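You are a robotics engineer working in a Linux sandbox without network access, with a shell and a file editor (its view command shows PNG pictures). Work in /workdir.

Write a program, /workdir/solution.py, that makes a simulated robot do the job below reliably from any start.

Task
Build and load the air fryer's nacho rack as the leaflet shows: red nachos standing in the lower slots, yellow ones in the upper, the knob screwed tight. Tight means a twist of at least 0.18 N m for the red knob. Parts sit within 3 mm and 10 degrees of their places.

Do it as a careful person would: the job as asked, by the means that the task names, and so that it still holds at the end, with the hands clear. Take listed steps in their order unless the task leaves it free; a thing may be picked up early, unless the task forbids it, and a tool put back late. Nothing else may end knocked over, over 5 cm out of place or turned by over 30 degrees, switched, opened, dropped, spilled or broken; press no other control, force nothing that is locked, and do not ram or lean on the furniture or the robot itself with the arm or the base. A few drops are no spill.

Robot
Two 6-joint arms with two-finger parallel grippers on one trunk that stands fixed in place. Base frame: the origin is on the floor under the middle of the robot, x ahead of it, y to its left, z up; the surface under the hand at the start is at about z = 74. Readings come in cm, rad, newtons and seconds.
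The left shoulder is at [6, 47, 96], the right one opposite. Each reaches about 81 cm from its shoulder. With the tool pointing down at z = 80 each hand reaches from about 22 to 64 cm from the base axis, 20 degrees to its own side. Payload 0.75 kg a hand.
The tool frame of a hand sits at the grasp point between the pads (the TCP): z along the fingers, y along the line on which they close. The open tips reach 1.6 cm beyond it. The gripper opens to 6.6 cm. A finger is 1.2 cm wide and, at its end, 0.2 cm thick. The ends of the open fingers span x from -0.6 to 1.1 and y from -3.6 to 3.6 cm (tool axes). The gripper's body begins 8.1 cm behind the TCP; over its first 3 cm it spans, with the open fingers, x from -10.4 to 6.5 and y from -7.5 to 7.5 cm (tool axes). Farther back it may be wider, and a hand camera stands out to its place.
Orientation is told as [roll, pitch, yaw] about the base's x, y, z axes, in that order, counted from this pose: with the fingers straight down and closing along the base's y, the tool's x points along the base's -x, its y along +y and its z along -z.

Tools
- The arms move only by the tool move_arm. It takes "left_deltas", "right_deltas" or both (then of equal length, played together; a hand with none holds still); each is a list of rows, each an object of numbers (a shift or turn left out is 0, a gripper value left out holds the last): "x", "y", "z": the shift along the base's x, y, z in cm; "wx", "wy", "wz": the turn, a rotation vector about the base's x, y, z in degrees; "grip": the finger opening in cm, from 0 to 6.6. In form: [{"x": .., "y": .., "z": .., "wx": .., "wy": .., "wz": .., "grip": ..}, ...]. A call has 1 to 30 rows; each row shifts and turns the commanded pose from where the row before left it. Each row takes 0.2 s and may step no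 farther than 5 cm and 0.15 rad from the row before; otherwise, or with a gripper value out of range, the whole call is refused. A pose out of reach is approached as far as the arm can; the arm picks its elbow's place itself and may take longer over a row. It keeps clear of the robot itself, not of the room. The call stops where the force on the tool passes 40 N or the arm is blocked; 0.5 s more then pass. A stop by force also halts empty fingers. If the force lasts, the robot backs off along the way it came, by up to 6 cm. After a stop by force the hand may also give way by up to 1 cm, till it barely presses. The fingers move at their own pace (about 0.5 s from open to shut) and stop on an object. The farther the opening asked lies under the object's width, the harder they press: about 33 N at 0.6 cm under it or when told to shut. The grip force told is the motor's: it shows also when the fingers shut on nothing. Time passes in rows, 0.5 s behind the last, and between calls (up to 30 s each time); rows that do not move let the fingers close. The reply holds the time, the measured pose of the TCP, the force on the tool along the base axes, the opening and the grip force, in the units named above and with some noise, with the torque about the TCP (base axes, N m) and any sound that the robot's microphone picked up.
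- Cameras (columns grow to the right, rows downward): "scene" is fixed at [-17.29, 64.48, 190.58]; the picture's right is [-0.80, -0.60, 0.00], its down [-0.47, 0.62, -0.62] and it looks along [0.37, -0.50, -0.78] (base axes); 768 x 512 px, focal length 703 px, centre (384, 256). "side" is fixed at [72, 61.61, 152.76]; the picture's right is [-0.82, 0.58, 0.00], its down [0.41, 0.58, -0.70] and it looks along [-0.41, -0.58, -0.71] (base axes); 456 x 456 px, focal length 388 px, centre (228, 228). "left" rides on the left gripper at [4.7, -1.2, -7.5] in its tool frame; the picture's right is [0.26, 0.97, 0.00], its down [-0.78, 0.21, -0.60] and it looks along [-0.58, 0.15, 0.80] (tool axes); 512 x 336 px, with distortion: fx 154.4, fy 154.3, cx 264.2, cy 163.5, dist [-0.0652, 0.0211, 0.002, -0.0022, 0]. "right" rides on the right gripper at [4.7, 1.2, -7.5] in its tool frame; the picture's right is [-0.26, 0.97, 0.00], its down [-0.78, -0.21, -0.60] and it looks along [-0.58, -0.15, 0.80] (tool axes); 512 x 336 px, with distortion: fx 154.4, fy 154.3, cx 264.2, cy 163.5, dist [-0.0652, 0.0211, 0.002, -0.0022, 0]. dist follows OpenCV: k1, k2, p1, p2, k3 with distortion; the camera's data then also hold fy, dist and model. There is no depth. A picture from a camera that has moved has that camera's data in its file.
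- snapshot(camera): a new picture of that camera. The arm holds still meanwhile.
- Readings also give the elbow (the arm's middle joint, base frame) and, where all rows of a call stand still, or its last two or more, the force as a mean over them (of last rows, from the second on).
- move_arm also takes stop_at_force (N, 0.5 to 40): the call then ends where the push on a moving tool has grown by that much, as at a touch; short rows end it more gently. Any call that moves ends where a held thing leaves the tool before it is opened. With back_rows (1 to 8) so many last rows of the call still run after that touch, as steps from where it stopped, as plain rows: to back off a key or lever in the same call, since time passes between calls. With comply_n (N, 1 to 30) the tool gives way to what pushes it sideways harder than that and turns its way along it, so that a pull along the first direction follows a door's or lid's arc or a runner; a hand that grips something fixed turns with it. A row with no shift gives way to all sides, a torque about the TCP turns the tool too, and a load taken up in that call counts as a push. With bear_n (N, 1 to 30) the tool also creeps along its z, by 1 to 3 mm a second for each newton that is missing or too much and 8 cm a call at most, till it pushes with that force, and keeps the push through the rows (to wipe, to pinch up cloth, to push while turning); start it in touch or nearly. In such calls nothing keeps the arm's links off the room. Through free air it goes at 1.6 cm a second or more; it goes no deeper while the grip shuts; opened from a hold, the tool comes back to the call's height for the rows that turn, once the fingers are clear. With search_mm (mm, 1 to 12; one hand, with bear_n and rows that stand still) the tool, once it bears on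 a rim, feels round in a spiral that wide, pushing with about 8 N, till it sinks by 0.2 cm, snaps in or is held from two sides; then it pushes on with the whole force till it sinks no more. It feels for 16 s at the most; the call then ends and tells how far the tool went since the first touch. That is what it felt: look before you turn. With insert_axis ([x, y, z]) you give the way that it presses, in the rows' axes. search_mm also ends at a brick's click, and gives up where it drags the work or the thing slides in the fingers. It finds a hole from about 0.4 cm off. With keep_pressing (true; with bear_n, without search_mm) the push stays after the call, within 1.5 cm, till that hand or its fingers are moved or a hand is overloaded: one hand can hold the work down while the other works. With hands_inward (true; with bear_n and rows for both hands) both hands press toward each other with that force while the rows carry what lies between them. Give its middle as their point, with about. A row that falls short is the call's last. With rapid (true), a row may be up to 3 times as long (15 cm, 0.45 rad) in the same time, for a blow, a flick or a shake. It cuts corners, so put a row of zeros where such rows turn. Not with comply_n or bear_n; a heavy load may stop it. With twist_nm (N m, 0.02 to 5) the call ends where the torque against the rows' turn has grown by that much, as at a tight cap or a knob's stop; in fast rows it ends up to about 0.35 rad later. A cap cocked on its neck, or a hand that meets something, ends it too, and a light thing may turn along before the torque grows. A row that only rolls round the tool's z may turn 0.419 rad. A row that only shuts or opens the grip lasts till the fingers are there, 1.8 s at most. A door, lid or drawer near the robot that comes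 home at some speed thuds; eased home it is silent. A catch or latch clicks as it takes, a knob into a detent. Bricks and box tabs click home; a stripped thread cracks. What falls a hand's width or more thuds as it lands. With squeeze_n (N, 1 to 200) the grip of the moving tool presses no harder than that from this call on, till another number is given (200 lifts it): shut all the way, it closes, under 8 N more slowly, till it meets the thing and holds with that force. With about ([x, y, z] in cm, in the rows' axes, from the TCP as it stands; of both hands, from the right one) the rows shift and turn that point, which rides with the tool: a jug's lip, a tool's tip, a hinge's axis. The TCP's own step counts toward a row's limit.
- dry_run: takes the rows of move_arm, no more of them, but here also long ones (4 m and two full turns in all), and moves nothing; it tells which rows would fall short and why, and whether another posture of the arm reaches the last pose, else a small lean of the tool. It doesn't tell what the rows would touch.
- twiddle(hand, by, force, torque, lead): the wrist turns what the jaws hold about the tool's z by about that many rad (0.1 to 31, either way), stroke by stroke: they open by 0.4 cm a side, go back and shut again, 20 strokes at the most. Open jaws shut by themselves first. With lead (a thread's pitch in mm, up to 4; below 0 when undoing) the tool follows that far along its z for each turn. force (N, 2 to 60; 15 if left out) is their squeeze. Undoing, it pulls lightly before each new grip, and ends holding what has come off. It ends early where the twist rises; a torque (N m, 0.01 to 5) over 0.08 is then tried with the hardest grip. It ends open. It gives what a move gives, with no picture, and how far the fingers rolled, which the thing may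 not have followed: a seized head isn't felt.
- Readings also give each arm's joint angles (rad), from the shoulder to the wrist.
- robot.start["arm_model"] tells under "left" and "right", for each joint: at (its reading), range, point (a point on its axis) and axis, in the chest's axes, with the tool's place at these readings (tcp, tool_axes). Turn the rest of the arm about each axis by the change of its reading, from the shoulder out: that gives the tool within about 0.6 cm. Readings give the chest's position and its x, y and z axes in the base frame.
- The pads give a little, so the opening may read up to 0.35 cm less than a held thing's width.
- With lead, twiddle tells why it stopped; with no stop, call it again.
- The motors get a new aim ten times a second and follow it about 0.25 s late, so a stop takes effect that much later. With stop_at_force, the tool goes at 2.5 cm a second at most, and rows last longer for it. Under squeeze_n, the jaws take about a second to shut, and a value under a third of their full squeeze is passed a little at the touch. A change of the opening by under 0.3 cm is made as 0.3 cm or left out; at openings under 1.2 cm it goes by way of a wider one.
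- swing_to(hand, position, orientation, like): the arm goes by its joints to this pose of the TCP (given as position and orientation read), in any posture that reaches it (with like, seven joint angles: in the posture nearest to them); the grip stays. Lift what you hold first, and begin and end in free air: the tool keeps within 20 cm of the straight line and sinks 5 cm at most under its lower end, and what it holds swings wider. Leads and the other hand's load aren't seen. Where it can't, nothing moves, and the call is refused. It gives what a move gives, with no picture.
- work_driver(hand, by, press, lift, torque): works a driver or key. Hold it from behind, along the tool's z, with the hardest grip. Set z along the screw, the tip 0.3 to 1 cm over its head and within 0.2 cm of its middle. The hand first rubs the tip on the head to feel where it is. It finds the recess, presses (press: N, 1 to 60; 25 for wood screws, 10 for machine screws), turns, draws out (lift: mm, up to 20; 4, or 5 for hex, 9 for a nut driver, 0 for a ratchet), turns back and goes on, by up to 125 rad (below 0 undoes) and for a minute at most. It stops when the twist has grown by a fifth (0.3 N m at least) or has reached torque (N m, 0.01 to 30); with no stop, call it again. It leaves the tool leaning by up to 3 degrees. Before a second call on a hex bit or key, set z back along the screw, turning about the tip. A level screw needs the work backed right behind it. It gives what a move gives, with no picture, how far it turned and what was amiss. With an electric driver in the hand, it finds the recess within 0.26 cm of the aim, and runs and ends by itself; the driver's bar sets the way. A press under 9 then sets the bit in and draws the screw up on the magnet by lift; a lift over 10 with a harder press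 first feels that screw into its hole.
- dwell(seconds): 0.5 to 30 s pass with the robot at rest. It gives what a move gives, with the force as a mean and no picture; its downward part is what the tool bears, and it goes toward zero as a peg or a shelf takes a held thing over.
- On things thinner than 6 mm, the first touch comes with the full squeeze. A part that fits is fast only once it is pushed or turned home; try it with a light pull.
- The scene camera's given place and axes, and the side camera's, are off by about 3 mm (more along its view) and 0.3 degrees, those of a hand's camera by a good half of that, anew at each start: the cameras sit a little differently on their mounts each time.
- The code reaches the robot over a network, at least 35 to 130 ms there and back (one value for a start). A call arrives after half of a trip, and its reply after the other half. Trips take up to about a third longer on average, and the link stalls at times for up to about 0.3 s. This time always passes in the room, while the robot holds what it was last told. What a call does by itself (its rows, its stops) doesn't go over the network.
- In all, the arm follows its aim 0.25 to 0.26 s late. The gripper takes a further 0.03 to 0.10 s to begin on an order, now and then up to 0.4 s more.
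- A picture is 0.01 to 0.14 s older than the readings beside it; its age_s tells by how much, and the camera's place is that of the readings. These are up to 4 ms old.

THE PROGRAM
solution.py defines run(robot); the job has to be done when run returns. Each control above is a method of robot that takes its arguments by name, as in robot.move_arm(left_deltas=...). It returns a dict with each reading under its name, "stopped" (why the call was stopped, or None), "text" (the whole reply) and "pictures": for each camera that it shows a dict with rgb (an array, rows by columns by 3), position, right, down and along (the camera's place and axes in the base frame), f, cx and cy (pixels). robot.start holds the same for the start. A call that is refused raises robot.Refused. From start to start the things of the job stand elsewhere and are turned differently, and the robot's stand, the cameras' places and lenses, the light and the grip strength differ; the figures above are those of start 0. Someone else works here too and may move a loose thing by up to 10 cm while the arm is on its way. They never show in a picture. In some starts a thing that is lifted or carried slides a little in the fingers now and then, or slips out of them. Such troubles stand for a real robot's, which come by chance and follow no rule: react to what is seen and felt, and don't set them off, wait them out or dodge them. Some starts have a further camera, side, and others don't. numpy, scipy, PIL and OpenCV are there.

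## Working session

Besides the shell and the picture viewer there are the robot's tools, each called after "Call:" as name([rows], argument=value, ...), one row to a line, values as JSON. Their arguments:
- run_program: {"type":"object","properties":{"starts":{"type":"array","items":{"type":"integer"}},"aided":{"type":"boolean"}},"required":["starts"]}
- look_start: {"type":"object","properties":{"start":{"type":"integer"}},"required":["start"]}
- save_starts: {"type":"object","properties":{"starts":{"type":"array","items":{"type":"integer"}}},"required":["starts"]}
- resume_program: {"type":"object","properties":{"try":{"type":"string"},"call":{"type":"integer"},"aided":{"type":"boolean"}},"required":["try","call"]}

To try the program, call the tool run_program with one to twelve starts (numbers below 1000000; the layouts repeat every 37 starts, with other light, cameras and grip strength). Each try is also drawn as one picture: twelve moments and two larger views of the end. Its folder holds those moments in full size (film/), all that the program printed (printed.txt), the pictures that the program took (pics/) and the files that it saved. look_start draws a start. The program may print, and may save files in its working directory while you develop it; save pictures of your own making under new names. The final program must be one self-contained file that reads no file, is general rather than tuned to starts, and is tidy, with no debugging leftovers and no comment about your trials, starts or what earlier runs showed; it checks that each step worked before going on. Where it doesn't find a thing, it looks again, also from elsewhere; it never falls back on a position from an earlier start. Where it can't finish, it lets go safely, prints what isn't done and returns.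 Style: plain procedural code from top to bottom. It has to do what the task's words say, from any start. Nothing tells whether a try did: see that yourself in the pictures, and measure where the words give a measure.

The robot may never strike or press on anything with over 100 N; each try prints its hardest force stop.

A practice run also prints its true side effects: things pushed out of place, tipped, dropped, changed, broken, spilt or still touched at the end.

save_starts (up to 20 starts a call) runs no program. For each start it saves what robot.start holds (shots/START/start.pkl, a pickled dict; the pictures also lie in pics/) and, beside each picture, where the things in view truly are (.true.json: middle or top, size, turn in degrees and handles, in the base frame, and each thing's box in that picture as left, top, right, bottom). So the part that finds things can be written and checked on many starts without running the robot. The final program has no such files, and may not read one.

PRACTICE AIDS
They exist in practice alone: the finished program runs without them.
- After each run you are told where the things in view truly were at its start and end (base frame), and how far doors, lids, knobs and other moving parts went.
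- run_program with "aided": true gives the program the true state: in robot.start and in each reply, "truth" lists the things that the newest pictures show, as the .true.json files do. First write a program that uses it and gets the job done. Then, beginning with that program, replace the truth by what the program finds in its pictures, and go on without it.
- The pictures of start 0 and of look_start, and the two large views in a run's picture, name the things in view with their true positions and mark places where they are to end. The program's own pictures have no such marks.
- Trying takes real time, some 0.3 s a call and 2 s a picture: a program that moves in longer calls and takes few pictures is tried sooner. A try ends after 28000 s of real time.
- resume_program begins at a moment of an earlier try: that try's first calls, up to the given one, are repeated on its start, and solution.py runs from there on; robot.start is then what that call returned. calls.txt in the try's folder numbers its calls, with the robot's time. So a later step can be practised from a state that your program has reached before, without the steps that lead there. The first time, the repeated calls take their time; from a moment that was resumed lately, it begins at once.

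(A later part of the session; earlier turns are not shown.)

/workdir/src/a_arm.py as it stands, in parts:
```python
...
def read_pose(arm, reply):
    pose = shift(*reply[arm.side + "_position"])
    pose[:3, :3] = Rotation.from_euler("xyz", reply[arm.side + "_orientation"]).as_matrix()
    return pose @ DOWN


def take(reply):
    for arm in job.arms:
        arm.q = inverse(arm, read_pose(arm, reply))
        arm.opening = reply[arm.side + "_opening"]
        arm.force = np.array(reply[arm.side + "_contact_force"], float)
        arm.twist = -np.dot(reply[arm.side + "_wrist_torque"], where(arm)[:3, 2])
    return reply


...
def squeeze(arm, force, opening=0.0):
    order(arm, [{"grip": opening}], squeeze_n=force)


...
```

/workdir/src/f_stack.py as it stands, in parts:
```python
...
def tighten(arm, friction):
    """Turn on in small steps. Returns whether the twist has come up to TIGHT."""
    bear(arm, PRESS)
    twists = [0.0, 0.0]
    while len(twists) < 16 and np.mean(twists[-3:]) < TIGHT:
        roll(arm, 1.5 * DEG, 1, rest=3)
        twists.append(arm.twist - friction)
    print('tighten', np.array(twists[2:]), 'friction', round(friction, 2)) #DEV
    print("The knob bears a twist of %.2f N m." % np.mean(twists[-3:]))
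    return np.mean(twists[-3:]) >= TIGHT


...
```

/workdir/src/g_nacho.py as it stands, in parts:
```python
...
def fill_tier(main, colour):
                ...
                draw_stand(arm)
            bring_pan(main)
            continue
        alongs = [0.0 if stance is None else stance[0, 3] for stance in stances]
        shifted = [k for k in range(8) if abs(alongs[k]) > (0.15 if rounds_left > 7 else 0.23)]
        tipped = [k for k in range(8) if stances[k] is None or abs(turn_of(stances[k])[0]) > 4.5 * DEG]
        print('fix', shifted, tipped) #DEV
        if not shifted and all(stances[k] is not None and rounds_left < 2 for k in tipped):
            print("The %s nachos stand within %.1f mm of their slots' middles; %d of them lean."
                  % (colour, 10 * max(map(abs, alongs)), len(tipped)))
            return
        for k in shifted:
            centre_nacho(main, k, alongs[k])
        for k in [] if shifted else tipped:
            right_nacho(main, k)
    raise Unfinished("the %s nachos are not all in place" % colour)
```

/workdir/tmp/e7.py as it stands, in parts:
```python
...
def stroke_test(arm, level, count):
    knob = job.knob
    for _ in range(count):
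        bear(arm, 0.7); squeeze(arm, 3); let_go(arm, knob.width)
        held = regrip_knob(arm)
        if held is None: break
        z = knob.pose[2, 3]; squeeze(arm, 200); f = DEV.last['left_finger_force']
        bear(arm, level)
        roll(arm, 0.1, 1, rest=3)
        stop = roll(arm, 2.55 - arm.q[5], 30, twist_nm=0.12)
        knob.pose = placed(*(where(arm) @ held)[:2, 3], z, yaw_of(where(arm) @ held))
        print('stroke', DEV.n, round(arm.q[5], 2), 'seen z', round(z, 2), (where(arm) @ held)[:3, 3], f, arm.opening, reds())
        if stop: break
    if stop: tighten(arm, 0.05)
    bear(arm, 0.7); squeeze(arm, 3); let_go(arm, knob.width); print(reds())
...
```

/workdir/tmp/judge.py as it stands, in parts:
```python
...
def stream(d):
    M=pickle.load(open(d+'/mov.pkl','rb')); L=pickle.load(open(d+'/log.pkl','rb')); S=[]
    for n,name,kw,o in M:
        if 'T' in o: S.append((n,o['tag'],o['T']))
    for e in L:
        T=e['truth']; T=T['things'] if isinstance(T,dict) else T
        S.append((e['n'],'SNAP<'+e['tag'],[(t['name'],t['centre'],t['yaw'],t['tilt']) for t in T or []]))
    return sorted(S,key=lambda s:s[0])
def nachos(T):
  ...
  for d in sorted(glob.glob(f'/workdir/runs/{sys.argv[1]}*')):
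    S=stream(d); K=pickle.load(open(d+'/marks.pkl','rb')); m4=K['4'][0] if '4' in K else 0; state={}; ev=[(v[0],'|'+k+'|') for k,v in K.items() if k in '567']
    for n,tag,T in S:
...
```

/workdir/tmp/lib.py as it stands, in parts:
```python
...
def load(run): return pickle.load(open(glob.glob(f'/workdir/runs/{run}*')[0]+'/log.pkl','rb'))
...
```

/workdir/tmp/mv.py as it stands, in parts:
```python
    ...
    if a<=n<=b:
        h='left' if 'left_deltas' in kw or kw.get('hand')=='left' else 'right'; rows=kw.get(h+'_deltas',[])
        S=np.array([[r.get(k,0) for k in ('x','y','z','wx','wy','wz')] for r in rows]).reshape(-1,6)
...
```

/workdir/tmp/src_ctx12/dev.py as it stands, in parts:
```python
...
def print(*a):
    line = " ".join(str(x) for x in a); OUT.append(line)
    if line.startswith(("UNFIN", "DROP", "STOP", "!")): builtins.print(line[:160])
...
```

Call:
run_program(starts=[16,90,101,112,123,134,145,156,167,178,189,200], aided=true)

```text
start 16: the program ran to its end; ended at 2238 s after 1589 calls; force stops 0; side effects: none; picture: runs/054_start16/film.png
truly, at the start (base frame, cm): black drip pan middle [62.0, 7.0, 79.1], turned -90.0 degrees; round slotted rack middle [53.3, 28.4, 75.0], turned -91.0 degrees; round slotted rack middle [53.2, -13.0, 75.0], turned -85.0 degrees; black riser middle [49.5, 2.2, 75.8], turned 97.0 degrees; red chilli nacho middle [53.8, 47.3, 77.5], turned -102.0 degrees; red chilli nacho middle [59.9, 46.0, 77.5], turned -102.0 degrees; red chilli nacho middle [62.9, 45.3, 77.5], turned -102.0 degrees; red chilli nacho middle [72.0, 43.3, 77.5], turned -102.0 degrees; red chilli nacho middle [49.8, -31.1, 77.5], turned -83.0 degrees; red chilli nacho middle [59.1, -30.0, 77.5], turned -83.0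 degrees; red chilli nacho middle [62.2, -29.6, 77.5], turned -83.0 degrees; red chilli nacho middle [68.3, -28.9, 77.5], turned -83.0 degrees; yellow corn nacho middle [56.8, 46.7, 77.5], turned -102.0 degrees; yellow corn nacho middle [65.9, 44.6, 77.5], turned -102.0 degrees; yellow corn nacho middle [68.9, 44.0, 77.5], turned -102.0 degrees; yellow corn nacho middle [75.0, 42.6, 77.5], turned -102.0 degrees
truly, at the end (base frame, cm): black drip pan middle [45.3, 8.2, 79.1], turned -88.0 degrees; round slotted rack middle [45.3, 8.2, 76.1], turned -88.0 degrees; round slotted rack middle [45.3, 8.1, 81.8], turned -89.0 degrees; black riser middle [45.3, 8.2, 79.0], turned 110.0 degrees; red chilli nacho middle [50.7, 8.4, 77.7], turned -178.0 degrees; red chilli nacho middle [40.0, 8.0, 77.7], turned -178.0 degrees; red chilli nacho middle [49.1, 4.7, 77.7], turned 138.0 degrees; red chilli nacho middle [48.8, 12.0, 77.7], turned 47.0 degrees; red chilli nacho middle [41.5, 11.8, 77.7], turned -43.0 degrees; red chilli nacho middle [45.4, 2.8, 77.7], turned -88.0 degrees; red chilli nacho middle [45.1, 13.5, 77.7], turned -88.0 degrees; red chilli nacho middle [41.7, 4.3, 77.7], turned -133.0 degrees; yellow corn nacho middle [40.0, 8.0, 83.4], turned -179.0 degrees; yellow corn nacho middle [48.9, 12.0, 83.4], turned -134.0 degrees; yellow corn nacho middle [50.6, 8.2, 83.4], turned -179.0 degrees; yellow corn nacho middle [49.1, 4.5, 83.4], turned 136.0 degrees
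STOPPED 131 stopped in row 13 (left hand): the held thing left the tool; the comma
DROPPED 131 0.95 [54.65  7.69 83.  ]
STOPPED 147 stopped in row 22 (left hand): the held thing left the tool; the comma
DROPPED 147 0.95 [44.81  8.02 83.24]
STOPPED 1170 stopped in row 17 (left hand): the torque grew by the amount asked; th

start 90: the program ran to its end; ended at 2071 s after 1480 calls; force stops 0; side effects: none; picture: runs/054_start90/film.png
truly, at the start (base frame, cm): black drip pan middle [62.0, 7.0, 79.1], turned -90.0 degrees; round slotted rack middle [53.3, 28.4, 75.0], turned -91.0 degrees; round slotted rack middle [53.2, -13.1, 75.0], turned -85.0 degrees; black riser middle [49.5, 2.2, 75.8], turned 97.0 degrees; red chilli nacho middle [53.8, 47.3, 77.5], turned -102.0 degrees; red chilli nacho middle [59.9, 46.0, 77.5], turned -102.0 degrees; red chilli nacho middle [62.9, 45.3, 77.5], turned -102.0 degrees; red chilli nacho middle [72.0, 43.3, 77.5], turned -102.0 degrees; red chilli nacho middle [49.8, -31.1, 77.5], turned -83.0 degrees; red chilli nacho middle [59.1, -30.0, 77.5], turned -83.0 degrees; red chilli nacho middle [62.1, -29.6, 77.5], turned -83.0 degrees; red chilli nacho middle [68.3, -28.9, 77.5], turned -83.0 degrees; yellow corn nacho middle [56.9, 46.6, 77.5], turned -102.0 degrees; yellow corn nacho middle [65.9, 44.6, 77.5], turned -102.0 degrees; yellow corn nacho middle [69.0, 43.9, 77.5], turned -102.0 degrees; yellow corn nacho middle [75.0, 42.6, 77.5], turned -102.0 degrees
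truly, at the end (base frame, cm): black drip pan middle [44.9, 7.6, 79.1], turned -99.0 degrees; round slotted rack middle [44.8, 7.6, 76.1], turned -99.0 degrees; round slotted rack middle [44.8, 7.6, 81.8], turned -99.0 degrees; black riser middle [44.8, 7.6, 79.0], turned 107.0 degrees; red chilli nacho middle [47.6, 3.2, 77.7], turned 126.0 degrees; red chilli nacho middle [49.9, 6.7, 77.7], turned 171.0 degrees; red chilli nacho middle [49.1, 10.7, 77.7], turned -144.0 degrees; red chilli nacho middle [41.8, 11.7, 77.7], turned 126.0 degrees; red chilli nacho middle [43.9, 2.4, 77.7], turned -99.0 degrees; red chilli nacho middle [39.6, 8.4, 77.7], turned 171.0 degrees; red chilli nacho middle [40.5, 4.5, 77.7], turned -144.0 degrees; yellow corn nacho middle [45.6, 12.9, 83.4], turned 81.0 degrees; yellow corn nacho middle [49.2, 10.7, 83.4], turned -145.0 degrees; yellow corn nacho middle [50.1, 6.7, 83.4], turned 171.0 degrees; yellow corn nacho middle [47.8, 3.3, 83.4], turned 126.0 degrees; yellow corn nacho middle [41.7, 11.8, 83.4], turned 126.0 degrees
STOPPED 130 stopped in row 10 (left hand): the held thing left the tool; the comma
DROPPED 130 0.95 [56.77  7.54 82.96]
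STOPPED 1073 stopped in row 16 (left hand): the torque grew by the amount asked; th

start 101: the program ran to its end; ended at 2017 s after 1447 calls; force stops 0; side effects: none; picture: runs/054_start101/film.png
truly, at the start (base frame, cm): black drip pan middle [52.0, -8.0, 79.1], turned -90.0 degrees; round slotted rack middle [48.7, 15.2, 75.0], turned -89.0 degrees; round slotted rack middle [49.4, -29.5, 75.0], turned -84.0 degrees; black riser middle [64.5, -7.2, 75.8], turned -119.0 degrees; red chilli nacho middle [44.5, 32.0, 77.5], turned -91.0 degrees; red chilli nacho middle [50.7, 32.0, 77.5], turned -91.0 degrees; red chilli nacho middle [53.8, 31.9, 77.5], turned -91.0 degrees; red chilli nacho middle [63.1, 31.8, 77.5], turned -91.0 degrees; red chilli nacho middle [51.1, -46.9, 77.5], turned -88.0 degrees; red chilli nacho middle [60.4, -46.6, 77.5], turned -88.0 degrees; red chilli nacho middle [63.5, -46.5, 77.5], turned -88.0 degrees; red chilli nacho middle [69.7, -46.3, 77.5], turned -88.0 degrees; yellow corn nacho middle [47.6, 32.0, 77.5], turned -91.0 degrees; yellow corn nacho middle [56.9, 31.9, 77.5], turned -91.0 degrees; yellow corn nacho middle [60.0, 31.8, 77.5], turned -91.0 degrees; yellow corn nacho middle [66.2, 31.7, 77.5], turned -91.0 degrees
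truly, at the end (base frame, cm): black drip pan middle [37.6, -2.8, 79.1], turned -86.0 degrees; round slotted rack middle [37.7, -2.8, 81.8], turned -85.0 degrees; round slotted rack middle [37.6, -2.8, 76.1], turned -85.0 degrees; black riser middle [37.6, -2.8, 79.0], turned -116.0 degrees; red chilli nacho middle [33.7, 0.6, 77.7], turned -40.0 degrees; red chilli nacho middle [37.2, 2.4, 77.7], turned -85.0 degrees; red chilli nacho middle [32.4, -3.2, 77.7], turned 4.0 degrees; red chilli nacho middle [41.0, 1.2, 77.7], turned -130.0 degrees; red chilli nacho middle [34.2, -6.8, 77.7], turned 49.0 degrees; red chilli nacho middle [38.1, -8.1, 77.7], turned 95.0 degrees; red chilli nacho middle [41.8, -6.3, 77.7], turned -40.0 degrees; red chilli nacho middle [43.1, -2.3, 77.7], turned 5.0 degrees; yellow corn nacho middle [34.3, -6.8, 83.4], turned -130.0 degrees; yellow corn nacho middle [37.3, 2.6, 83.4], turned -85.0 degrees; yellow corn nacho middle [32.4, -3.1, 83.4], turned 5.0 degrees; yellow corn nacho middle [33.6, 0.7, 83.4], turned -41.0 degrees
STOPPED 94 stopped in row 18 (right hand): the held thing left the tool; the comm
DROPPED 94 0.95 [40.86 -3.56 83.29]
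STOPPED 142 stopped in row 6 (right hand): the held thing left the tool; the comma
DROPPED 142 2.4 [ 49.85 -29.26  89.26]
STOPPED 173 stopped in row 6 (right hand): the held thing left the tool; the comma
DROPPED 173 2.4 [ 49.96 -29.37  88.3 ]
STOPPED 1071 stopped in row 12 (right hand): the torque grew by the amount asked; t

start 112: the program ran to its end; ended at 1606 s after 1137 calls; force stops 0; side effects: none; picture: runs/054_start112/film.png
truly, at the start (base frame, cm): black drip pan middle [47.0, -3.0, 79.1], turned -90.0 degrees; round slotted rack middle [38.2, 16.6, 75.0], turned -78.0 degrees; round slotted rack middle [37.5, -22.7, 75.0], turned -80.0 degrees; black riser middle [57.1, 20.0, 75.8], turned 27.0 degrees; red chilli nacho middle [39.1, 38.4, 77.5], turned -105.0 degrees; red chilli nacho middle [45.1, 36.7, 77.5], turned -105.0 degrees; red chilli nacho middle [48.1, 35.9, 77.5], turned -105.0 degrees; red chilli nacho middle [57.1, 33.4, 77.5], turned -105.0 degrees; red chilli nacho middle [36.4, -40.8, 77.5], turned -82.0 degrees; red chilli nacho middle [45.6, -39.5, 77.5], turned -82.0 degrees; red chilli nacho middle [48.7, -39.0, 77.5], turned -82.0 degrees; red chilli nacho middle [54.8, -38.1, 77.5], turned -82.0 degrees; yellow corn nacho middle [42.1, 37.6, 77.5], turned -105.0 degrees; yellow corn nacho middle [51.1, 35.1, 77.5], turned -105.0 degrees; yellow corn nacho middle [54.1, 34.3, 77.5], turned -105.0 degrees; yellow corn nacho middle [60.0, 32.6, 77.5], turned -105.0 degrees
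truly, at the end (base frame, cm): black drip pan middle [34.1, -2.8, 79.1], turned -90.0 degrees; round slotted rack middle [34.1, -2.8, 81.8], turned -90.0 degrees; round slotted rack middle [34.1, -2.8, 76.1], turned -90.0 degrees; black riser middle [34.1, -2.8, 79.0], turned -3.0 degrees; red chilli nacho middle [37.7, 0.9, 77.7], turned -135.0 degrees; red chilli nacho middle [28.6, -2.8, 77.7], turned 0.0 degrees; red chilli nacho middle [34.1, 2.4, 77.7], turned -89.0 degrees; red chilli nacho middle [30.3, 0.9, 77.7], turned 136.0 degrees; red chilli nacho middle [30.4, -6.5, 77.7], turned -135.0 degrees; red chilli nacho middle [34.1, -8.0, 77.7], turned -90.0 degrees; red chilli nacho middle [37.9, -6.6, 77.7], turned -45.0 degrees; red chilli nacho middle [39.3, -2.8, 77.7], turned -180.0 degrees; yellow corn nacho middle [37.8, 0.9, 83.4], turned -135.0 degrees; yellow corn nacho middle [30.3, 0.9, 83.4], turned 135.0 degrees; yellow corn nacho middle [34.1, 2.5, 83.4], turned 90.0 degrees; yellow corn nacho middle [28.8, -2.8, 83.4], turned 179.0 degrees
STOPPED 880 stopped in row 17 (right hand): the torque grew by the amount asked; t

start 123: the program ran to its end; ended at 1865 s after 1368 calls; force stops 0; side effects: none; picture: runs/054_start123/film.png
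truly, at the start (base frame, cm): black drip pan middle [52.0, -8.0, 79.1], turned -90.0 degrees; round slotted rack middle [44.2, 11.7, 75.0], turned -79.0 degrees; round slotted rack middle [41.9, -28.0, 75.0], turned -87.0 degrees; black riser middle [35.3, -9.2, 75.8], turned -7.0 degrees; red chilli nacho middle [33.8, 33.3, 77.5], turned -105.0 degrees; red chilli nacho middle [39.8, 31.7, 77.5], turned -105.0 degrees; red chilli nacho middle [42.8, 30.8, 77.5], turned -105.0 degrees; red chilli nacho middle [51.8, 28.4, 77.5], turned -105.0 degrees; red chilli nacho middle [42.1, -46.5, 77.5], turned -82.0 degrees; red chilli nacho middle [51.3, -45.1, 77.5], turned -82.0 degrees; red chilli nacho middle [54.4, -44.7, 77.5], turned -82.0 degrees; red chilli nacho middle [60.5, -43.7, 77.5], turned -82.0 degrees; yellow corn nacho middle [36.8, 32.5, 77.5], turned -105.0 degrees; yellow corn nacho middle [45.8, 30.0, 77.5], turned -105.0 degrees; yellow corn nacho middle [48.8, 29.2, 77.5], turned -105.0 degrees; yellow corn nacho middle [54.8, 27.5, 77.5], turned -105.0 degrees
truly, at the end (base frame, cm): black drip pan middle [37.0, -6.8, 79.1], turned -88.0 degrees; round slotted rack middle [37.0, -6.7, 81.8], turned -88.0 degrees; round slotted rack middle [37.1, -6.7, 76.1], turned -88.0 degrees; black riser middle [37.1, -6.8, 79.0], turned -1.0 degrees; red chilli nacho middle [33.5, -10.6, 77.7], turned 47.0 degrees; red chilli nacho middle [36.8, -1.7, 77.7], turned -87.0 degrees; red chilli nacho middle [40.5, -2.9, 77.7], turned 47.0 degrees; red chilli nacho middle [33.1, -3.1, 77.7], turned -43.0 degrees; red chilli nacho middle [42.3, -6.5, 77.7], turned 3.0 degrees; red chilli nacho middle [31.8, -6.9, 77.7], turned 2.0 degrees; red chilli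 nacho middle [37.3, -12.0, 77.7], turned 92.0 degrees; red chilli nacho middle [40.9, -10.3, 77.7], turned -43.0 degrees; yellow corn nacho middle [40.7, -2.9, 83.4], turned -133.0 degrees; yellow corn nacho middle [36.9, -1.3, 83.4], turned -88.0 degrees; yellow corn nacho middle [33.5, -10.6, 83.4], turned -133.0 degrees; yellow corn nacho middle [33.2, -3.2, 83.4], turned -43.0 degrees
STOPPED 122 stopped in row 13 (right hand): the held thing left the tool; the comm
DROPPED 122 0.95 [44.98 -6.68 82.99]
STOPPED 1018 stopped in row 12 (right hand): the torque grew by the amount asked; t

start 134: the program ran to its end; ended at 1904 s after 1402 calls; force stops 0; side effects: none; picture: runs/054_start134/film.png
truly, at the start (base frame, cm): black drip pan middle [47.0, 7.0, 79.1], turned -90.0 degrees; round slotted rack middle [42.0, 28.7, 75.0], turned -78.0 degrees; round slotted rack middle [47.4, -14.2, 75.0], turned 0.0 degrees; black riser middle [32.7, 4.5, 75.8], turned -58.0 degrees; red chilli nacho middle [36.1, 46.3, 77.5], turned -93.0 degrees; red chilli nacho middle [42.3, 46.0, 77.5], turned -93.0 degrees; red chilli nacho middle [45.4, 45.8, 77.5], turned -93.0 degrees; red chilli nacho middle [54.7, 45.4, 77.5], turned -93.0 degrees; red chilli nacho middle [35.2, -29.6, 77.5], turned -86.0 degrees; red chilli nacho middle [44.5, -29.0, 77.5], turned -86.0 degrees; red chilli nacho middle [47.6, -28.8, 77.5], turned -86.0 degrees; red chilli nacho middle [53.8, -28.4, 77.5], turned -86.0 degrees; yellow corn nacho middle [39.2, 46.1, 77.5], turned -93.0 degrees; yellow corn nacho middle [48.5, 45.7, 77.5], turned -93.0 degrees; yellow corn nacho middle [51.6, 45.5, 77.5], turned -93.0 degrees; yellow corn nacho middle [57.8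, 45.2, 77.5], turned -93.0 degrees
truly, at the end (base frame, cm): black drip pan middle [33.4, 0.2, 79.1], turned -87.0 degrees; round slotted rack middle [33.4, 0.3, 81.8], turned -86.0 degrees; round slotted rack middle [33.4, 0.2, 76.1], turned 3.0 degrees; black riser middle [33.4, 0.2, 79.0], turned -54.0 degrees; red chilli nacho middle [29.6, 3.6, 77.7], turned 138.0 degrees; red chilli nacho middle [33.1, 5.2, 77.7], turned 93.0 degrees; red chilli nacho middle [28.2, -0.1, 77.7], turned -177.0 degrees; red chilli nacho middle [36.9, 4.0, 77.7], turned 47.0 degrees; red chilli nacho middle [29.8, -3.8, 77.7], turned -132.0 degrees; red chilli nacho middle [33.6, -5.1, 77.7], turned -87.0 degrees; red chilli nacho middle [37.5, -3.4, 77.7], turned -42.0 degrees; red chilli nacho middle [38.9, 0.4, 77.7], turned -177.0 degrees; yellow corn nacho middle [29.4, 3.8, 83.4], turned 139.0 degrees; yellow corn nacho middle [33.1, 5.4, 83.4], turned 94.0 degrees; yellow corn nacho middle [38.8, 0.5, 83.4], turned -177.0 degrees; yellow corn nacho middle [30.0, -3.8, 83.4], turned 49.0 degrees
STOPPED 1022 stopped in row 20 (right hand): the torque grew by the amount asked; t

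start 145: the program ran to its end; ended at 1801 s after 1284 calls; force stops 0; side effects: none; picture: runs/054_start145/film.png
truly, at the start (base frame, cm): black drip pan middle [52.0, 7.0, 79.1], turned -90.0 degrees; round slotted rack middle [41.9, 27.7, 75.0], turned -73.0 degrees; round slotted rack middle [45.2, -13.0, 75.0], turned 86.0 degrees; black riser middle [60.3, 27.3, 75.8], turned 66.0 degrees; red chilli nacho middle [41.6, 43.8, 77.5], turned -76.0 degrees; red chilli nacho middle [47.6, 45.3, 77.5], turned -76.0 degrees; red chilli nacho middle [50.6, 46.1, 77.5], turned -76.0 degrees; red chilli nacho middle [59.6, 48.3, 77.5], turned -76.0 degrees; red chilli nacho middle [36.8, -28.0, 77.5], turned -99.0 degrees; red chilli nacho middle [46.0, -29.4, 77.5], turned -99.0 degrees; red chilli nacho middle [49.0, -29.9, 77.5], turned -99.0 degrees; red chilli nacho middle [55.2, -30.8, 77.5], turned -99.0 degrees; yellow corn nacho middle [44.6, 44.5, 77.5], turned -76.0 degrees; yellow corn nacho middle [53.6, 46.8, 77.5], turned -76.0 degrees; yellow corn nacho middle [56.6, 47.6, 77.5], turned -76.0 degrees; yellow corn nacho middle [62.7, 49.1, 77.5], turned -76.0 degrees
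truly, at the end (base frame, cm): black drip pan middle [35.9, -1.5, 79.1], turned -86.0 degrees; round slotted rack middle [35.9, -1.4, 81.8], turned -86.0 degrees; round slotted rack middle [35.9, -1.4, 76.1], turned 95.0 degrees; black riser middle [35.8, -1.5, 79.0], turned 19.0 degrees; red chilli nacho middle [31.8, 1.9, 77.7], turned -41.0 degrees; red chilli nacho middle [35.5, 3.9, 77.7], turned -85.0 degrees; red chilli nacho middle [30.6, -1.9, 77.7], turned 4.0 degrees; red chilli nacho middle [39.3, 2.6, 77.7], turned -131.0 degrees; red chilli nacho middle [32.5, -5.4, 77.7], turned -131.0 degrees; red chilli nacho middle [36.2, -6.7, 77.7], turned -86.0 degrees; red chilli nacho middle [39.8, -4.8, 77.7], turned -40.0 degrees; red chilli nacho middle [41.1, -1.0, 77.7], turned -176.0 degrees; yellow corn nacho middle [31.9, 2.0, 83.4], turned -40.0 degrees; yellow corn nacho middle [35.5, 3.9, 83.4], turned -86.0 degrees; yellow corn nacho middle [30.6, -1.8, 83.4], turned 5.0 degrees; yellow corn nacho middle [39.4, 2.7, 83.4], turned -130.0 degrees
STOPPED 1033 stopped in row 16 (right hand): the torque grew by the amount asked; t

start 156: the program ran to its end; ended at 1585 s after 1167 calls; force stops 0; side effects: none; picture: runs/054_start156/film.png
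truly, at the start (base frame, cm): black drip pan middle [47.0, -3.0, 79.1], turned -90.0 degrees; round slotted rack middle [36.8, 18.4, 75.0], turned -93.0 degrees; round slotted rack middle [45.2, -23.4, 75.0], turned -7.0 degrees; black riser middle [59.1, 17.9, 75.8], turned 157.0 degrees; red chilli nacho middle [33.3, 34.3, 77.5], turned -87.0 degrees; red chilli nacho middle [39.5, 34.6, 77.5], turned -87.0 degrees; red chilli nacho middle [42.6, 34.8, 77.5], turned -87.0 degrees; red chilli nacho middle [51.9, 35.2, 77.5], turned -87.0 degrees; red chilli nacho middle [40.8, -40.9, 77.5], turned -92.0 degrees; red chilli nacho middle [50.1, -41.2, 77.5], turned -92.0 degrees; red chilli nacho middle [53.2, -41.3, 77.5], turned -92.0 degrees; red chilli nacho middle [59.4, -41.6, 77.5], turned -92.0 degrees; yellow corn nacho middle [36.4, 34.4, 77.5], turned -87.0 degrees; yellow corn nacho middle [45.7, 34.9, 77.5], turned -87.0 degrees; yellow corn nacho middle [48.8, 35.1, 77.5], turned -87.0 degrees; yellow corn nacho middle [55.0, 35.4, 77.5], turned -87.0 degrees
truly, at the end (base frame, cm): black drip pan middle [35.6, -2.5, 79.1], turned -89.0 degrees; round slotted rack middle [35.6, -2.5, 81.8], turned -90.0 degrees; round slotted rack middle [35.6, -2.5, 76.1], turned 0.0 degrees; black riser middle [35.6, -2.6, 79.0], turned 118.0 degrees; red chilli nacho middle [31.9, 1.3, 77.7], turned -45.0 degrees; red chilli nacho middle [35.6, 2.7, 77.7], turned -90.0 degrees; red chilli nacho middle [30.2, -2.5, 77.7], turned 0.0 degrees; red chilli nacho middle [39.4, 1.2, 77.7], turned -135.0 degrees; red chilli nacho middle [31.8, -6.3, 77.7], turned -135.0 degrees; red chilli nacho middle [35.7, -7.8, 77.7], turned -90.0 degrees; red chilli nacho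 middle [41.1, -2.5, 77.7], turned 180.0 degrees; red chilli nacho middle [39.3, -6.2, 77.7], turned -45.0 degrees; yellow corn nacho middle [31.8, 1.3, 83.4], turned -45.0 degrees; yellow corn nacho middle [35.7, 2.8, 83.4], turned -90.0 degrees; yellow corn nacho middle [30.3, -2.4, 83.4], turned 0.0 degrees; yellow corn nacho middle [39.5, 1.2, 83.4], turned -135.0 degrees
STOPPED 888 stopped in row 30 (right hand): the torque grew by the amount asked; t

start 167: the program ran to its end; ended at 1914 s after 1370 calls; force stops 0; side effects: none; picture: runs/054_start167/film.png
truly, at the start (base frame, cm): black drip pan middle [52.0, 7.0, 79.1], turned -90.0 degrees; round slotted rack middle [44.7, 26.8, 75.0], turned -77.0 degrees; round slotted rack middle [43.3, -12.7, 75.0], turned -85.0 degrees; black riser middle [39.5, 9.6, 75.8], turned -28.0 degrees; red chilli nacho middle [33.4, 43.7, 77.5], turned -86.0 degrees; red chilli nacho middle [39.6, 44.2, 77.5], turned -86.0 degrees; red chilli nacho middle [42.7, 44.4, 77.5], turned -86.0 degrees; red chilli nacho middle [51.9, 45.1, 77.5], turned -86.0 degrees; red chilli nacho middle [45.3, -31.9, 77.5], turned -82.0 degrees; red chilli nacho middle [54.5, -30.7, 77.5], turned -82.0 degrees; red chilli nacho middle [57.6, -30.3, 77.5], turned -82.0 degrees; red chilli nacho middle [63.7, -29.5, 77.5], turned -82.0 degrees; yellow corn nacho middle [36.5, 43.9, 77.5], turned -86.0 degrees; yellow corn nacho middle [45.7, 44.7, 77.5], turned -86.0 degrees; yellow corn nacho middle [48.8, 44.9, 77.5], turned -86.0 degrees; yellow corn nacho middle [55.0, 45.4, 77.5], turned -86.0 degrees
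truly, at the end (base frame, cm): black drip pan middle [36.9, 5.2, 79.1], turned -77.0 degrees; round slotted rack middle [36.9, 5.2, 76.1], turned -77.0 degrees; round slotted rack middle [36.9, 5.2, 81.8], turned -78.0 degrees; black riser middle [36.9, 5.2, 79.0], turned -18.0 degrees; red chilli nacho middle [32.5, 7.9, 77.7], turned -32.0 degrees; red chilli nacho middle [35.7, 10.3, 77.7], turned -77.0 degrees; red chilli nacho middle [42.1, 6.3, 77.7], turned 13.0 degrees; red chilli nacho middle [39.7, 9.7, 77.7], turned -121.0 degrees; red chilli nacho middle [41.4, 2.3, 77.7], turned -32.0 degrees; red chilli nacho middle [38.1, 0.0, 77.7], turned -77.0 degrees; red chilli nacho middle [31.7, 4.0, 77.7], turned -169.0 degrees; red chilli nacho middle [34.1, 0.7, 77.7], turned -121.0 degrees; yellow corn nacho middle [32.4, 8.2, 83.4], turned -32.0 degrees; yellow corn nacho middle [35.8, 10.4, 83.4], turned -78.0 degrees; yellow corn nacho middle [42.1, 6.4, 83.4], turned 12.0 degrees; yellow corn nacho middle [39.8, 9.6, 83.4], turned -123.0 degrees
STOPPED 721 stopped in row 7 (right hand): the held thing left the tool; the comma
DROPPED 721 2.4 [ 42.29 -12.51  89.63]
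STOPPED 946 stopped in row 15 (left hand): the torque grew by the amount asked; th

start 178: the program ran to its end; ended at 1763 s after 1189 calls; force stops 0; side effects: none; picture: runs/054_start178/film.png
truly, at the start (base frame, cm): black drip pan middle [47.0, 7.0, 79.1], turned -90.0 degrees; round slotted rack middle [38.0, 27.3, 75.0], turned -74.0 degrees; round slotted rack middle [37.2, -12.0, 75.0], turned -88.0 degrees; black riser middle [32.2, 6.0, 75.8], turned 144.0 degrees; red chilli nacho middle [37.4, 45.0, 77.5], turned -80.0 degrees; red chilli nacho middle [43.5, 46.1, 77.5], turned -80.0 degrees; red chilli nacho middle [46.6, 46.6, 77.5], turned -80.0 degrees; red chilli nacho middle [55.8, 48.3, 77.5], turned -80.0 degrees; red chilli nacho middle [32.4, -30.7, 77.5], turned -84.0 degrees; red chilli nacho middle [41.7, -29.6, 77.5], turned -84.0 degrees; red chilli nacho middle [44.7, -29.3, 77.5], turned -84.0 degrees; red chilli nacho middle [50.9, -28.6, 77.5], turned -84.0 degrees; yellow corn nacho middle [40.5, 45.6, 77.5], turned -80.0 degrees; yellow corn nacho middle [49.6, 47.2, 77.5], turned -80.0 degrees; yellow corn nacho middle [52.7, 47.7, 77.5], turned -80.0 degrees; yellow corn nacho middle [58.8, 48.8, 77.5], turned -80.0 degrees
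truly, at the end (base frame, cm): black drip pan middle [31.6, 7.3, 79.1], turned -87.0 degrees; round slotted rack middle [31.5, 7.3, 76.1], turned -87.0 degrees; round slotted rack middle [31.5, 7.3, 81.8], turned -87.0 degrees; black riser middle [31.5, 7.3, 79.0], turned 151.0 degrees; red chilli nacho middle [27.5, 10.9, 77.7], turned -42.0 degrees; red chilli nacho middle [31.2, 12.5, 77.7], turned -87.0 degrees; red chilli nacho middle [36.8, 7.6, 77.7], turned 3.0 degrees; red chilli nacho middle [35.1, 11.3, 77.7], turned -132.0 degrees; red chilli nacho middle [35.4, 3.7, 77.7], turned -42.0 degrees; red chilli nacho middle [31.7, 2.1, 77.7], turned -87.0 degrees; red chilli nacho middle [26.2, 7.0, 77.7], turned -176.0 degrees; red chilli nacho middle [28.0, 3.4, 77.7], turned -132.0 degrees; yellow corn nacho middle [27.6, 10.8, 83.4], turned -42.0 degrees; yellow corn nacho middle [31.2, 12.6, 83.4], turned -87.0 degrees; yellow corn nacho middle [36.8, 7.6, 83.4], turned 3.0 degrees; yellow corn nacho middle [35.1, 11.2, 83.4], turned -132.0 degrees
STOPPED 904 stopped in row 19 (left hand): the torque grew by the amount asked; th

start 189: the program ran to its end; ended at 1799 s after 1245 calls; force stops 0; side effects: none; picture: runs/054_start189/film.png
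truly, at the start (base frame, cm): black drip pan middle [42.0, 12.0, 79.1], turned -90.0 degrees; round slotted rack middle [35.7, 31.7, 75.0], turned -84.0 degrees; round slotted rack middle [32.6, -7.8, 75.0], turned -92.0 degrees; black riser middle [55.8, 3.3, 75.8], turned -78.0 degrees; red chilli nacho middle [30.0, 47.6, 77.5], turned -80.0 degrees; red chilli nacho middle [36.1, 48.6, 77.5], turned -80.0 degrees; red chilli nacho middle [39.1, 49.1, 77.5], turned -80.0 degrees; red chilli nacho middle [48.3, 50.7, 77.5], turned -80.0 degrees; red chilli nacho middle [40.7, -25.6, 77.5], turned -83.0 degrees; red chilli nacho middle [49.9, -24.5, 77.5], turned -83.0 degrees; red chilli nacho middle [53.0, -24.1, 77.5], turned -83.0 degrees; red chilli nacho middle [59.1, -23.3, 77.5], turned -83.0 degrees; yellow corn nacho middle [33.0, 48.1, 77.5], turned -80.0 degrees; yellow corn nacho middle [42.2, 49.7, 77.5], turned -80.0 degrees; yellow corn nacho middle [45.3, 50.2, 77.5], turned -80.0 degrees; yellow corn nacho middle [51.4, 51.3, 77.5], turned -80.0 degrees
truly, at the end (base frame, cm): black drip pan middle [29.3, 2.1, 79.1], turned -88.0 degrees; round slotted rack middle [29.4, 2.1, 81.8], turned -88.0 degrees; round slotted rack middle [29.3, 2.2, 76.1], turned -88.0 degrees; black riser middle [29.3, 2.1, 79.0], turned -108.0 degrees; red chilli nacho middle [33.2, -1.4, 77.7], turned -43.0 degrees; red chilli nacho middle [25.4, 5.7, 77.7], turned -43.0 degrees; red chilli nacho middle [29.5, -3.0, 77.7], turned -87.0 degrees; red chilli nacho middle [29.0, 7.5, 77.7], turned -88.0 degrees; red chilli nacho middle [25.8, -1.7, 77.7], turned -132.0 degrees; red chilli nacho middle [34.7, 2.4, 77.7], turned -177.0 degrees; red chilli nacho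 middle [24.0, 2.0, 77.7], turned -177.0 degrees; red chilli nacho middle [32.8, 6.0, 77.7], turned -133.0 degrees; yellow corn nacho middle [33.2, -1.5, 83.4], turned -43.0 degrees; yellow corn nacho middle [29.6, -3.1, 83.4], turned -87.0 degrees; yellow corn nacho middle [25.4, 5.7, 83.4], turned -43.0 degrees; yellow corn nacho middle [29.1, 7.3, 83.4], turned -88.0 degrees
STOPPED 884 stopped in row 16 (right hand): the torque grew by the amount asked; t

start 200: the program ran to its end; ended at 1949 s after 1350 calls; force stops 0; side effects: none; picture: runs/054_start200/film.png
truly, at the start (base frame, cm): black drip pan middle [49.4, -7.6, 79.1], turned -88.0 degrees; round slotted rack middle [51.2, 12.8, 75.0], turned -81.0 degrees; round slotted rack middle [46.5, -27.9, 75.0], turned -84.0 degrees; black riser middle [29.7, 10.2, 75.8], turned 94.0 degrees; red chilli nacho middle [30.9, 31.9, 77.5], turned -100.0 degrees; red chilli nacho middle [37.0, 30.8, 77.5], turned -100.0 degrees; red chilli nacho middle [40.1, 30.3, 77.5], turned -100.0 degrees; red chilli nacho middle [49.2, 28.7, 77.5], turned -100.0 degrees; red chilli nacho middle [38.4, -44.4, 77.5], turned -97.0 degrees; red chilli nacho middle [47.6, -45.5, 77.5], turned -97.0 degrees; red chilli nacho middle [50.7, -45.9, 77.5], turned -97.0 degrees; red chilli nacho middle [56.9, -46.6, 77.5], turned -97.0 degrees; yellow corn nacho middle [34.0, 31.4, 77.5], turned -100.0 degrees; yellow corn nacho middle [43.1, 29.7, 77.5], turned -100.0 degrees; yellow corn nacho middle [46.2, 29.2, 77.5], turned -100.0 degrees; yellow corn nacho middle [52.3, 28.1, 77.5], turned -100.0 degrees
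truly, at the end (base frame, cm): black drip pan middle [36.8, -2.2, 79.1], turned -93.0 degrees; round slotted rack middle [36.9, -2.1, 81.8], turned -94.0 degrees; round slotted rack middle [36.9, -2.2, 76.1], turned -93.0 degrees; red chilli nacho middle [33.4, 1.7, 77.7], turned -48.0 degrees; red chilli nacho middle [37.1, 3.0, 77.7], turned -93.0 degrees; red chilli nacho middle [31.5, -2.0, 77.7], turned -3.0 degrees; red chilli nacho middle [40.9, 1.4, 77.7], turned -138.0 degrees; red chilli nacho middle [32.9, -5.9, 77.7], turned -138.0 degrees; red chilli nacho middle [36.7, -7.5, 77.7], turned -93.0 degrees; red chilli nacho middle [42.2, -2.4, 77.7], turned 179.0 degrees; red chilli nacho middle [40.3, -6.0, 77.7], turned -47.0 degrees; yellow corn nacho middle [32.9, -5.7, 83.4], turned -139.0 degrees; yellow corn nacho middle [37.2, 3.2, 83.4], turned -94.0 degrees; yellow corn nacho middle [31.5, -1.8, 83.4], turned -4.0 degrees; yellow corn nacho middle [33.4, 1.9, 83.4], turned -49.0 degrees; yellow corn nacho middle [36.4, -7.4, 83.4], turned -94.0 degrees
STOPPED 947 stopped in row 14 (right hand): the torque grew by the amount asked; t
```

```bash
cd /workdir && python3 tmp/judge.py 054 | cut -c1-200; for d in runs/054_*; do echo "== ${d##*/}: $(grep -c '^nacho' $d/out.txt) moves; $(grep '^The \|^Not done\|CRASH' $d/out.txt | sed 's/ nachos stand within//; s/ of their slots. middles//; s/bears a twist of//; s/ of them//; s/The //' | tr '\n' ' ') | $(grep '^MISSED\|^NOT IN\|^UNFIN\|^POSTURE' $d/out.txt | cut -c1-18 | tr '\n' ';' | cut -c1-200) | $(grep '^stand off by' $d/out.txt | awk '{printf "%.1f ", $4}') | $(grep -c '^fix' $d/out.txt) insp"; done
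```

```text
start101 12 worst 0.22 {} |5| |6| |7|
start112 12 worst 0.20 {} |5| |6| |7|
start123 12 worst 0.32 {'r4': [-0.29, 0.13, 0.0, 0.0]} |5| |6| 
      1100 +r6 squeeze<shut_on<grip_in_slot<take_nacho<move_nacho<fill_tier 
      1151 -r6 squeeze<shut_on<grip_in_slot<take_nacho<move_nacho<fill_tier |7|
start134 12 worst 0.29 {'r4': [-0.29, 0.04, 0.0, 0.0]} |5| |6| |7|
start145 12 worst 0.16 {} |5| |6| |7|
start156 12 worst 0.20 {} |5| |6| |7|
_start16 12 worst 0.14 {} |5| |6| |7|
start167 12 worst 0.14 {} |5| |6| |7|
start178 12 worst 0.12 {} |5| |6| |7|
start189 12 worst 0.15 {} |5| |6| |7|
start200 12 worst 0.20 {} |5| |6| |7|
_start90 12 worst 0.34 {'r1': [-0.08, -0.33, 0.0, 9.0]} |5| |6| 
      1144 +r1 squeeze<shut_on<grip_in_slot<take_nacho<move_nacho<fill_tier |7|
== 054_start101: 17 moves; red 0.9 mm; 0 lean. knob  0.32 N m. yellow 1.2 mm; 0 lean.  |  | 5.5 0.5 8.1 0.2  | 4 insp
== 054_start112: 16 moves; red 1.2 mm; 0 lean. knob  0.28 N m. yellow 1.0 mm; 0 lean.  |  | 0.8 0.5  | 6 insp
== 054_start123: 20 moves; red 0.8 mm; 0 lean. knob  0.34 N m. yellow 1.3 mm; 0 lean.  |  | 0.2 0.1  | 4 insp
== 054_start134: 16 moves; red 1.4 mm; 0 lean. knob  0.33 N m. yellow 1.0 mm; 0 lean.  |  | 0.0 0.3  | 7 insp
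== 054_start145: 16 moves; red 1.4 mm; 0 lean. knob  0.35 N m. yellow 1.2 mm; 0 lean.  | NOT IN 541 1.12;NOT IN 1225 1.18; | 0.3 0.3  | 5 insp
== 054_start156: 16 moves; red 1.2 mm; 0 lean. knob  0.31 N m. yellow 1.0 mm; 0 lean.  | NOT IN 378 1.21; | 1.3 0.9  | 5 insp
== 054_start16: 20 moves; red 1.2 mm; 0 lean. knob  0.33 N m. yellow 1.2 mm; 0 lean.  | NOT IN 442 1.12; | 13.3 0.7 7.3 0.2  | 6 insp
== 054_start167: 18 moves; red 1.3 mm; 0 lean. knob  0.27 N m. yellow 1.0 mm; 0 lean.  |  | -0.5 3.8 0.1  | 10 insp
== 054_start178: 18 moves; red 1.0 mm; 0 lean. knob  0.30 N m. yellow 1.1 mm; 0 lean.  | NOT IN 397 1.11; | 0.5 -0.1  | 5 insp
== 054_start189: 16 moves; red 1.4 mm; 0 lean. knob  0.30 N m. yellow 1.2 mm; 0 lean.  | MISSED 95 2.4 3.55;MISSED 129 2.4 3.5; | 1.0 2.2 0.3  | 8 insp
== 054_start200: 17 moves; red 1.3 mm; 0 lean. knob  0.29 N m. yellow 1.2 mm; 0 lean.  | MISSED 493 0.3 3.0; | -0.1 0.6  | 9 insp
== 054_start90: 21 moves; red 1.4 mm; 0 lean. knob  0.30 N m. yellow 1.4 mm; 0 lean.  | NOT IN 461 1.71;NOT IN 665 1.16;MISSED 1226 0.3 0.; | 13.0 0.3 8.0 0.2  | 6 insp
```

```bash
cd /workdir && cat tmp/t20.py; python3 tmp/t20.py 054_start123 r4 | cut -c1-150 | tail -22; echo; python3 tmp/t20.py 054_start134 r4 | cut -c1-150 | tail -22; grep -h "^MARK" runs/054_start123/out.txt runs/054_start134/out.txt | tr '\n' ' '
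```

```text
import sys; sys.path.insert(0,'/workdir/tmp')
from judge import *
d=glob.glob(f'/workdir/runs/{sys.argv[1]}*')[0]; key=sys.argv[2]; last=None
for n,tag,T in stream(d):
    N=nachos(T)
    if key in N:
        v=np.array(N[key])
        if last is None or abs(v[:3]-last[:3]).max()>.14 or abs(v[3]-last[3])>2: print(n,v,tag.replace('order<','').replace('send<','').replace('drive<','')[:60]); last=v
394 [0.02 0.12 2.7  1.  ] lower<set_nacho<move_nacho<fill_tier
395 [ 0.1  -0.08  2.1   0.  ] lower<set_nacho<move_nacho<fill_tier
396 [0.11 0.02 1.5  1.  ] lower<set_nacho<move_nacho<fill_tier
397 [0.11 0.02 1.1  1.  ] lower<set_nacho<move_nacho<fill_tier
398 [0.11 0.02 0.6  0.  ] lower<set_nacho<move_nacho<fill_tier
399 [0.02 0.03 0.   0.  ] lower<set_nacho<move_nacho<fill_tier
414 [-0.02  0.26  0.    9.  ] squeeze<shut_on<grip_in_slot<take_nacho<move_nacho<fill_tier
466 [-0.05 -0.03  0.    2.  ] squeeze<shut_on<grip_in_slot<take_nacho<move_nacho<fill_tier
584 [-0.08  0.14  0.    0.  ] lower<set_nacho<move_nacho<fill_tier
586 [-0.08 -0.05  0.    0.  ] lower<set_nacho<move_nacho<fill_tier
695 [-0.09  0.12  0.    0.  ] squeeze<shut_on<grip_in_slot<turn_tier<centre_tier<fill_tier
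715 [-0.1  -0.07  0.    0.  ] squeeze<shut_on<grip_in_slot<turn_tier<centre_tier<fill_tier
838 [-0.1   0.11  0.    0.  ] lower<sink<<genexpr><slide_on
1151 [-0.3  -0.07  0.    1.  ] squeeze<shut_on<grip_in_slot<take_nacho<move_nacho<fill_tier
1319 [-0.29  0.13  0.    0.  ] squeeze<shut_on<grip_in_slot<centre_nacho<fill_tier<real_run

409 [0.31 0.1  2.5  1.  ] lower<set_nacho<move_nacho<fill_tier
410 [0.41 0.19 1.9  1.  ] lower<set_nacho<move_nacho<fill_tier
411 [0.41 0.09 1.4  1.  ] lower<set_nacho<move_nacho<fill_tier
412 [ 0.2  -0.19  1.1   1.  ] lower<set_nacho<move_nacho<fill_tier
413 [ 0.51 -0.1   0.6   0.  ] lower<set_nacho<move_nacho<fill_tier
414 [ 0.21 -0.08  0.5   1.  ] lower<set_nacho<move_nacho<fill_tier
415 [0.31 0.01 0.1  1.  ] lower<set_nacho<move_nacho<fill_tier
667 [-0.09  0.03 -0.1   1.  ] centre_nacho<fill_tier<real_run<experiment
685 [-0.09 -0.21  0.    6.  ] squeeze<shut_on<grip_in_slot<centre_nacho<fill_tier<real_run
707 [-0.1  -0.29  0.    9.  ] squeeze<shut_on<grip_in_slot<turn_tier<centre_tier<fill_tier
708 [-0.09  0.12  0.    0.  ] open_to<leave_slot<turn_tier<centre_tier<fill_tier<real_run
1342 [-0.29  0.04  0.    0.  ] squeeze<shut_on<grip_in_slot<centre_nacho<fill_tier<real_run
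MARK survey 49 t 83.0 MARK 1 142 t 220.5 MARK 2 198 t 277.2 MARK 3 236 t 316.1 MARK 4 803 t 1000.8 MARK 5 846 t 1064.0 MARK 6 1030 t 1407.2 MARK 7 1367 t 1855.1 MARK 8 1367 t 1855.1 MARK survey 49 t 81.7 MARK 1 132 t 208.6 MARK 2 197 t 278.7 MARK 3 242 t 332.8 MARK 4 798 t 1020.1 MARK 5 841 t 1085.3 MARK 6 1033 t 1414.5 MARK 7 1401 t 1893.8 MARK 8 1401 t 1893.8 
```

```bash
cd /workdir && cat > tmp/t38.py <<'E'
# jolts: changes of the reds and of the pan per kind of call, after the upper rack is on (arg 2: mark)
import sys; sys.path.insert(0,'/workdir/tmp')
from judge import *
from collections import defaultdict
C=defaultdict(lambda:[0,0,0,0]); ex=[]
for d in sorted(sum([glob.glob(f'/workdir/runs/{r}*') for r in sys.argv[1].split(',')],[])):
    K=pickle.load(open(d+'/marks.pkl','rb'))
    if '4' not in K: continue
    M=pickle.load(open(d+'/mov.pkl','rb')); prev=None
    for n,name,kw,o in M:
        if 'T' not in o: continue
        N=nachos(o['T']); pan=[t for t in o['T'] if 'pan' in t[0]]
        side='left' if 'left_deltas' in kw else 'right'
        if prev and n>K['4'][0] and pan and prev[1]:
            near=np.hypot(*np.subtract(o[side+'_position'],pan[0][1])[:2])<9
            tag='<'.join([t for t in o['tag'].split('<') if t not in ('order','send','drive','grip_in_slot','move_nacho','fill_tier','real_run','experiment','run')][:3])+(' F%s'%kw['squeeze_n'] if 'squeeze_n' in kw else '')
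            if near:
                ks=[k for k in N if k in prev[0] and k[0]=='r']; c=C[tag]; c[0]+=1
                c[1]+=any(abs(N[k][0]-prev[0][k][0])>0.16 for k in ks); c[2]+=any(abs(N[k][3]-prev[0][k][3])>3 for k in ks)
                c[3]+=np.hypot(*np.subtract(pan[0][1],prev[1][0][1])[:2])>0.15
                if 'squeeze_n' in kw and 'nacho' in tag: ex.append((tag,o[side+'_opening'],o[side+'_finger_force']))
        prev=N,pan
print('calls, radial, flips, pan moved')
for k,v in sorted(C.items(),key=lambda kv:-kv[1][1]-kv[1][2]):
    if v[1]+v[2]+v[3] or 'squeeze' in k: print(v,k)
for t in set(e[0] for e in ex): print(t,np.percentile([e[1:] for e in ex if e[0]==t],[0,50,100],axis=0).T.tolist())
E
python3 tmp/t38.py 050,052,053,054
```

```text
calls, radial, flips, pan moved
[29, 1, 3, np.int64(1)] squeeze<shut_on<take_nacho F3
[154, 1, 2, np.int64(3)] lower<sink<set_knob
[248, 0, 2, np.int64(1)] squeeze<shut_on<close_in F3
[9, 0, 2, np.int64(0)] squeeze<shut_on<turn_tier F3
[90, 1, 1, np.int64(1)] squeeze<shut_on<centre_nacho F3
[7, 0, 1, np.int64(3)] glide<slide_pan<bring_pan
[9, 0, 1, np.int64(0)] open_to<leave_slot<turn_tier
[8, 0, 0, np.int64(0)] squeeze<shut_on<close_in F200
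[495, 0, 0, np.int64(3)] lower<sink<
[30, 0, 0, np.int64(2)] glide<let_go<try_on_post
[16, 0, 0, np.int64(1)] ease<sink<set_knob
[270, 0, 0, np.int64(0)] squeeze<turn_knob<screw_knob F200
[540, 0, 0, np.int64(5)] bear<turn_knob<screw_knob
[540, 0, 0, np.int64(2)] roll<turn_knob<screw_knob
[270, 0, 0, np.int64(0)] squeeze<turn_knob<screw_knob F3
[29, 0, 0, np.int64(0)] squeeze<shut_on<take_nacho F200
[90, 0, 0, np.int64(0)] squeeze<centre_nacho F3
[34, 0, 0, np.int64(0)] squeeze<right_nacho F3
squeeze<centre_nacho F3 [[0.8, 0.9, 1.01], [0.0, 0.1, 0.3]]
squeeze<right_nacho F3 [[0.59, 0.66, 0.84], [0.0, 0.05, 0.1]]
squeeze<shut_on<centre_nacho F3 [[0.11, 0.16, 0.23], [2.3, 15.85, 33.9]]
squeeze<shut_on<take_nacho F200 [[0.11, 0.15, 0.33], [2.7, 18.5, 33.6]]
squeeze<shut_on<take_nacho F3 [[0.12, 0.18, 0.33], [2.3, 10.1, 32.6]]
```

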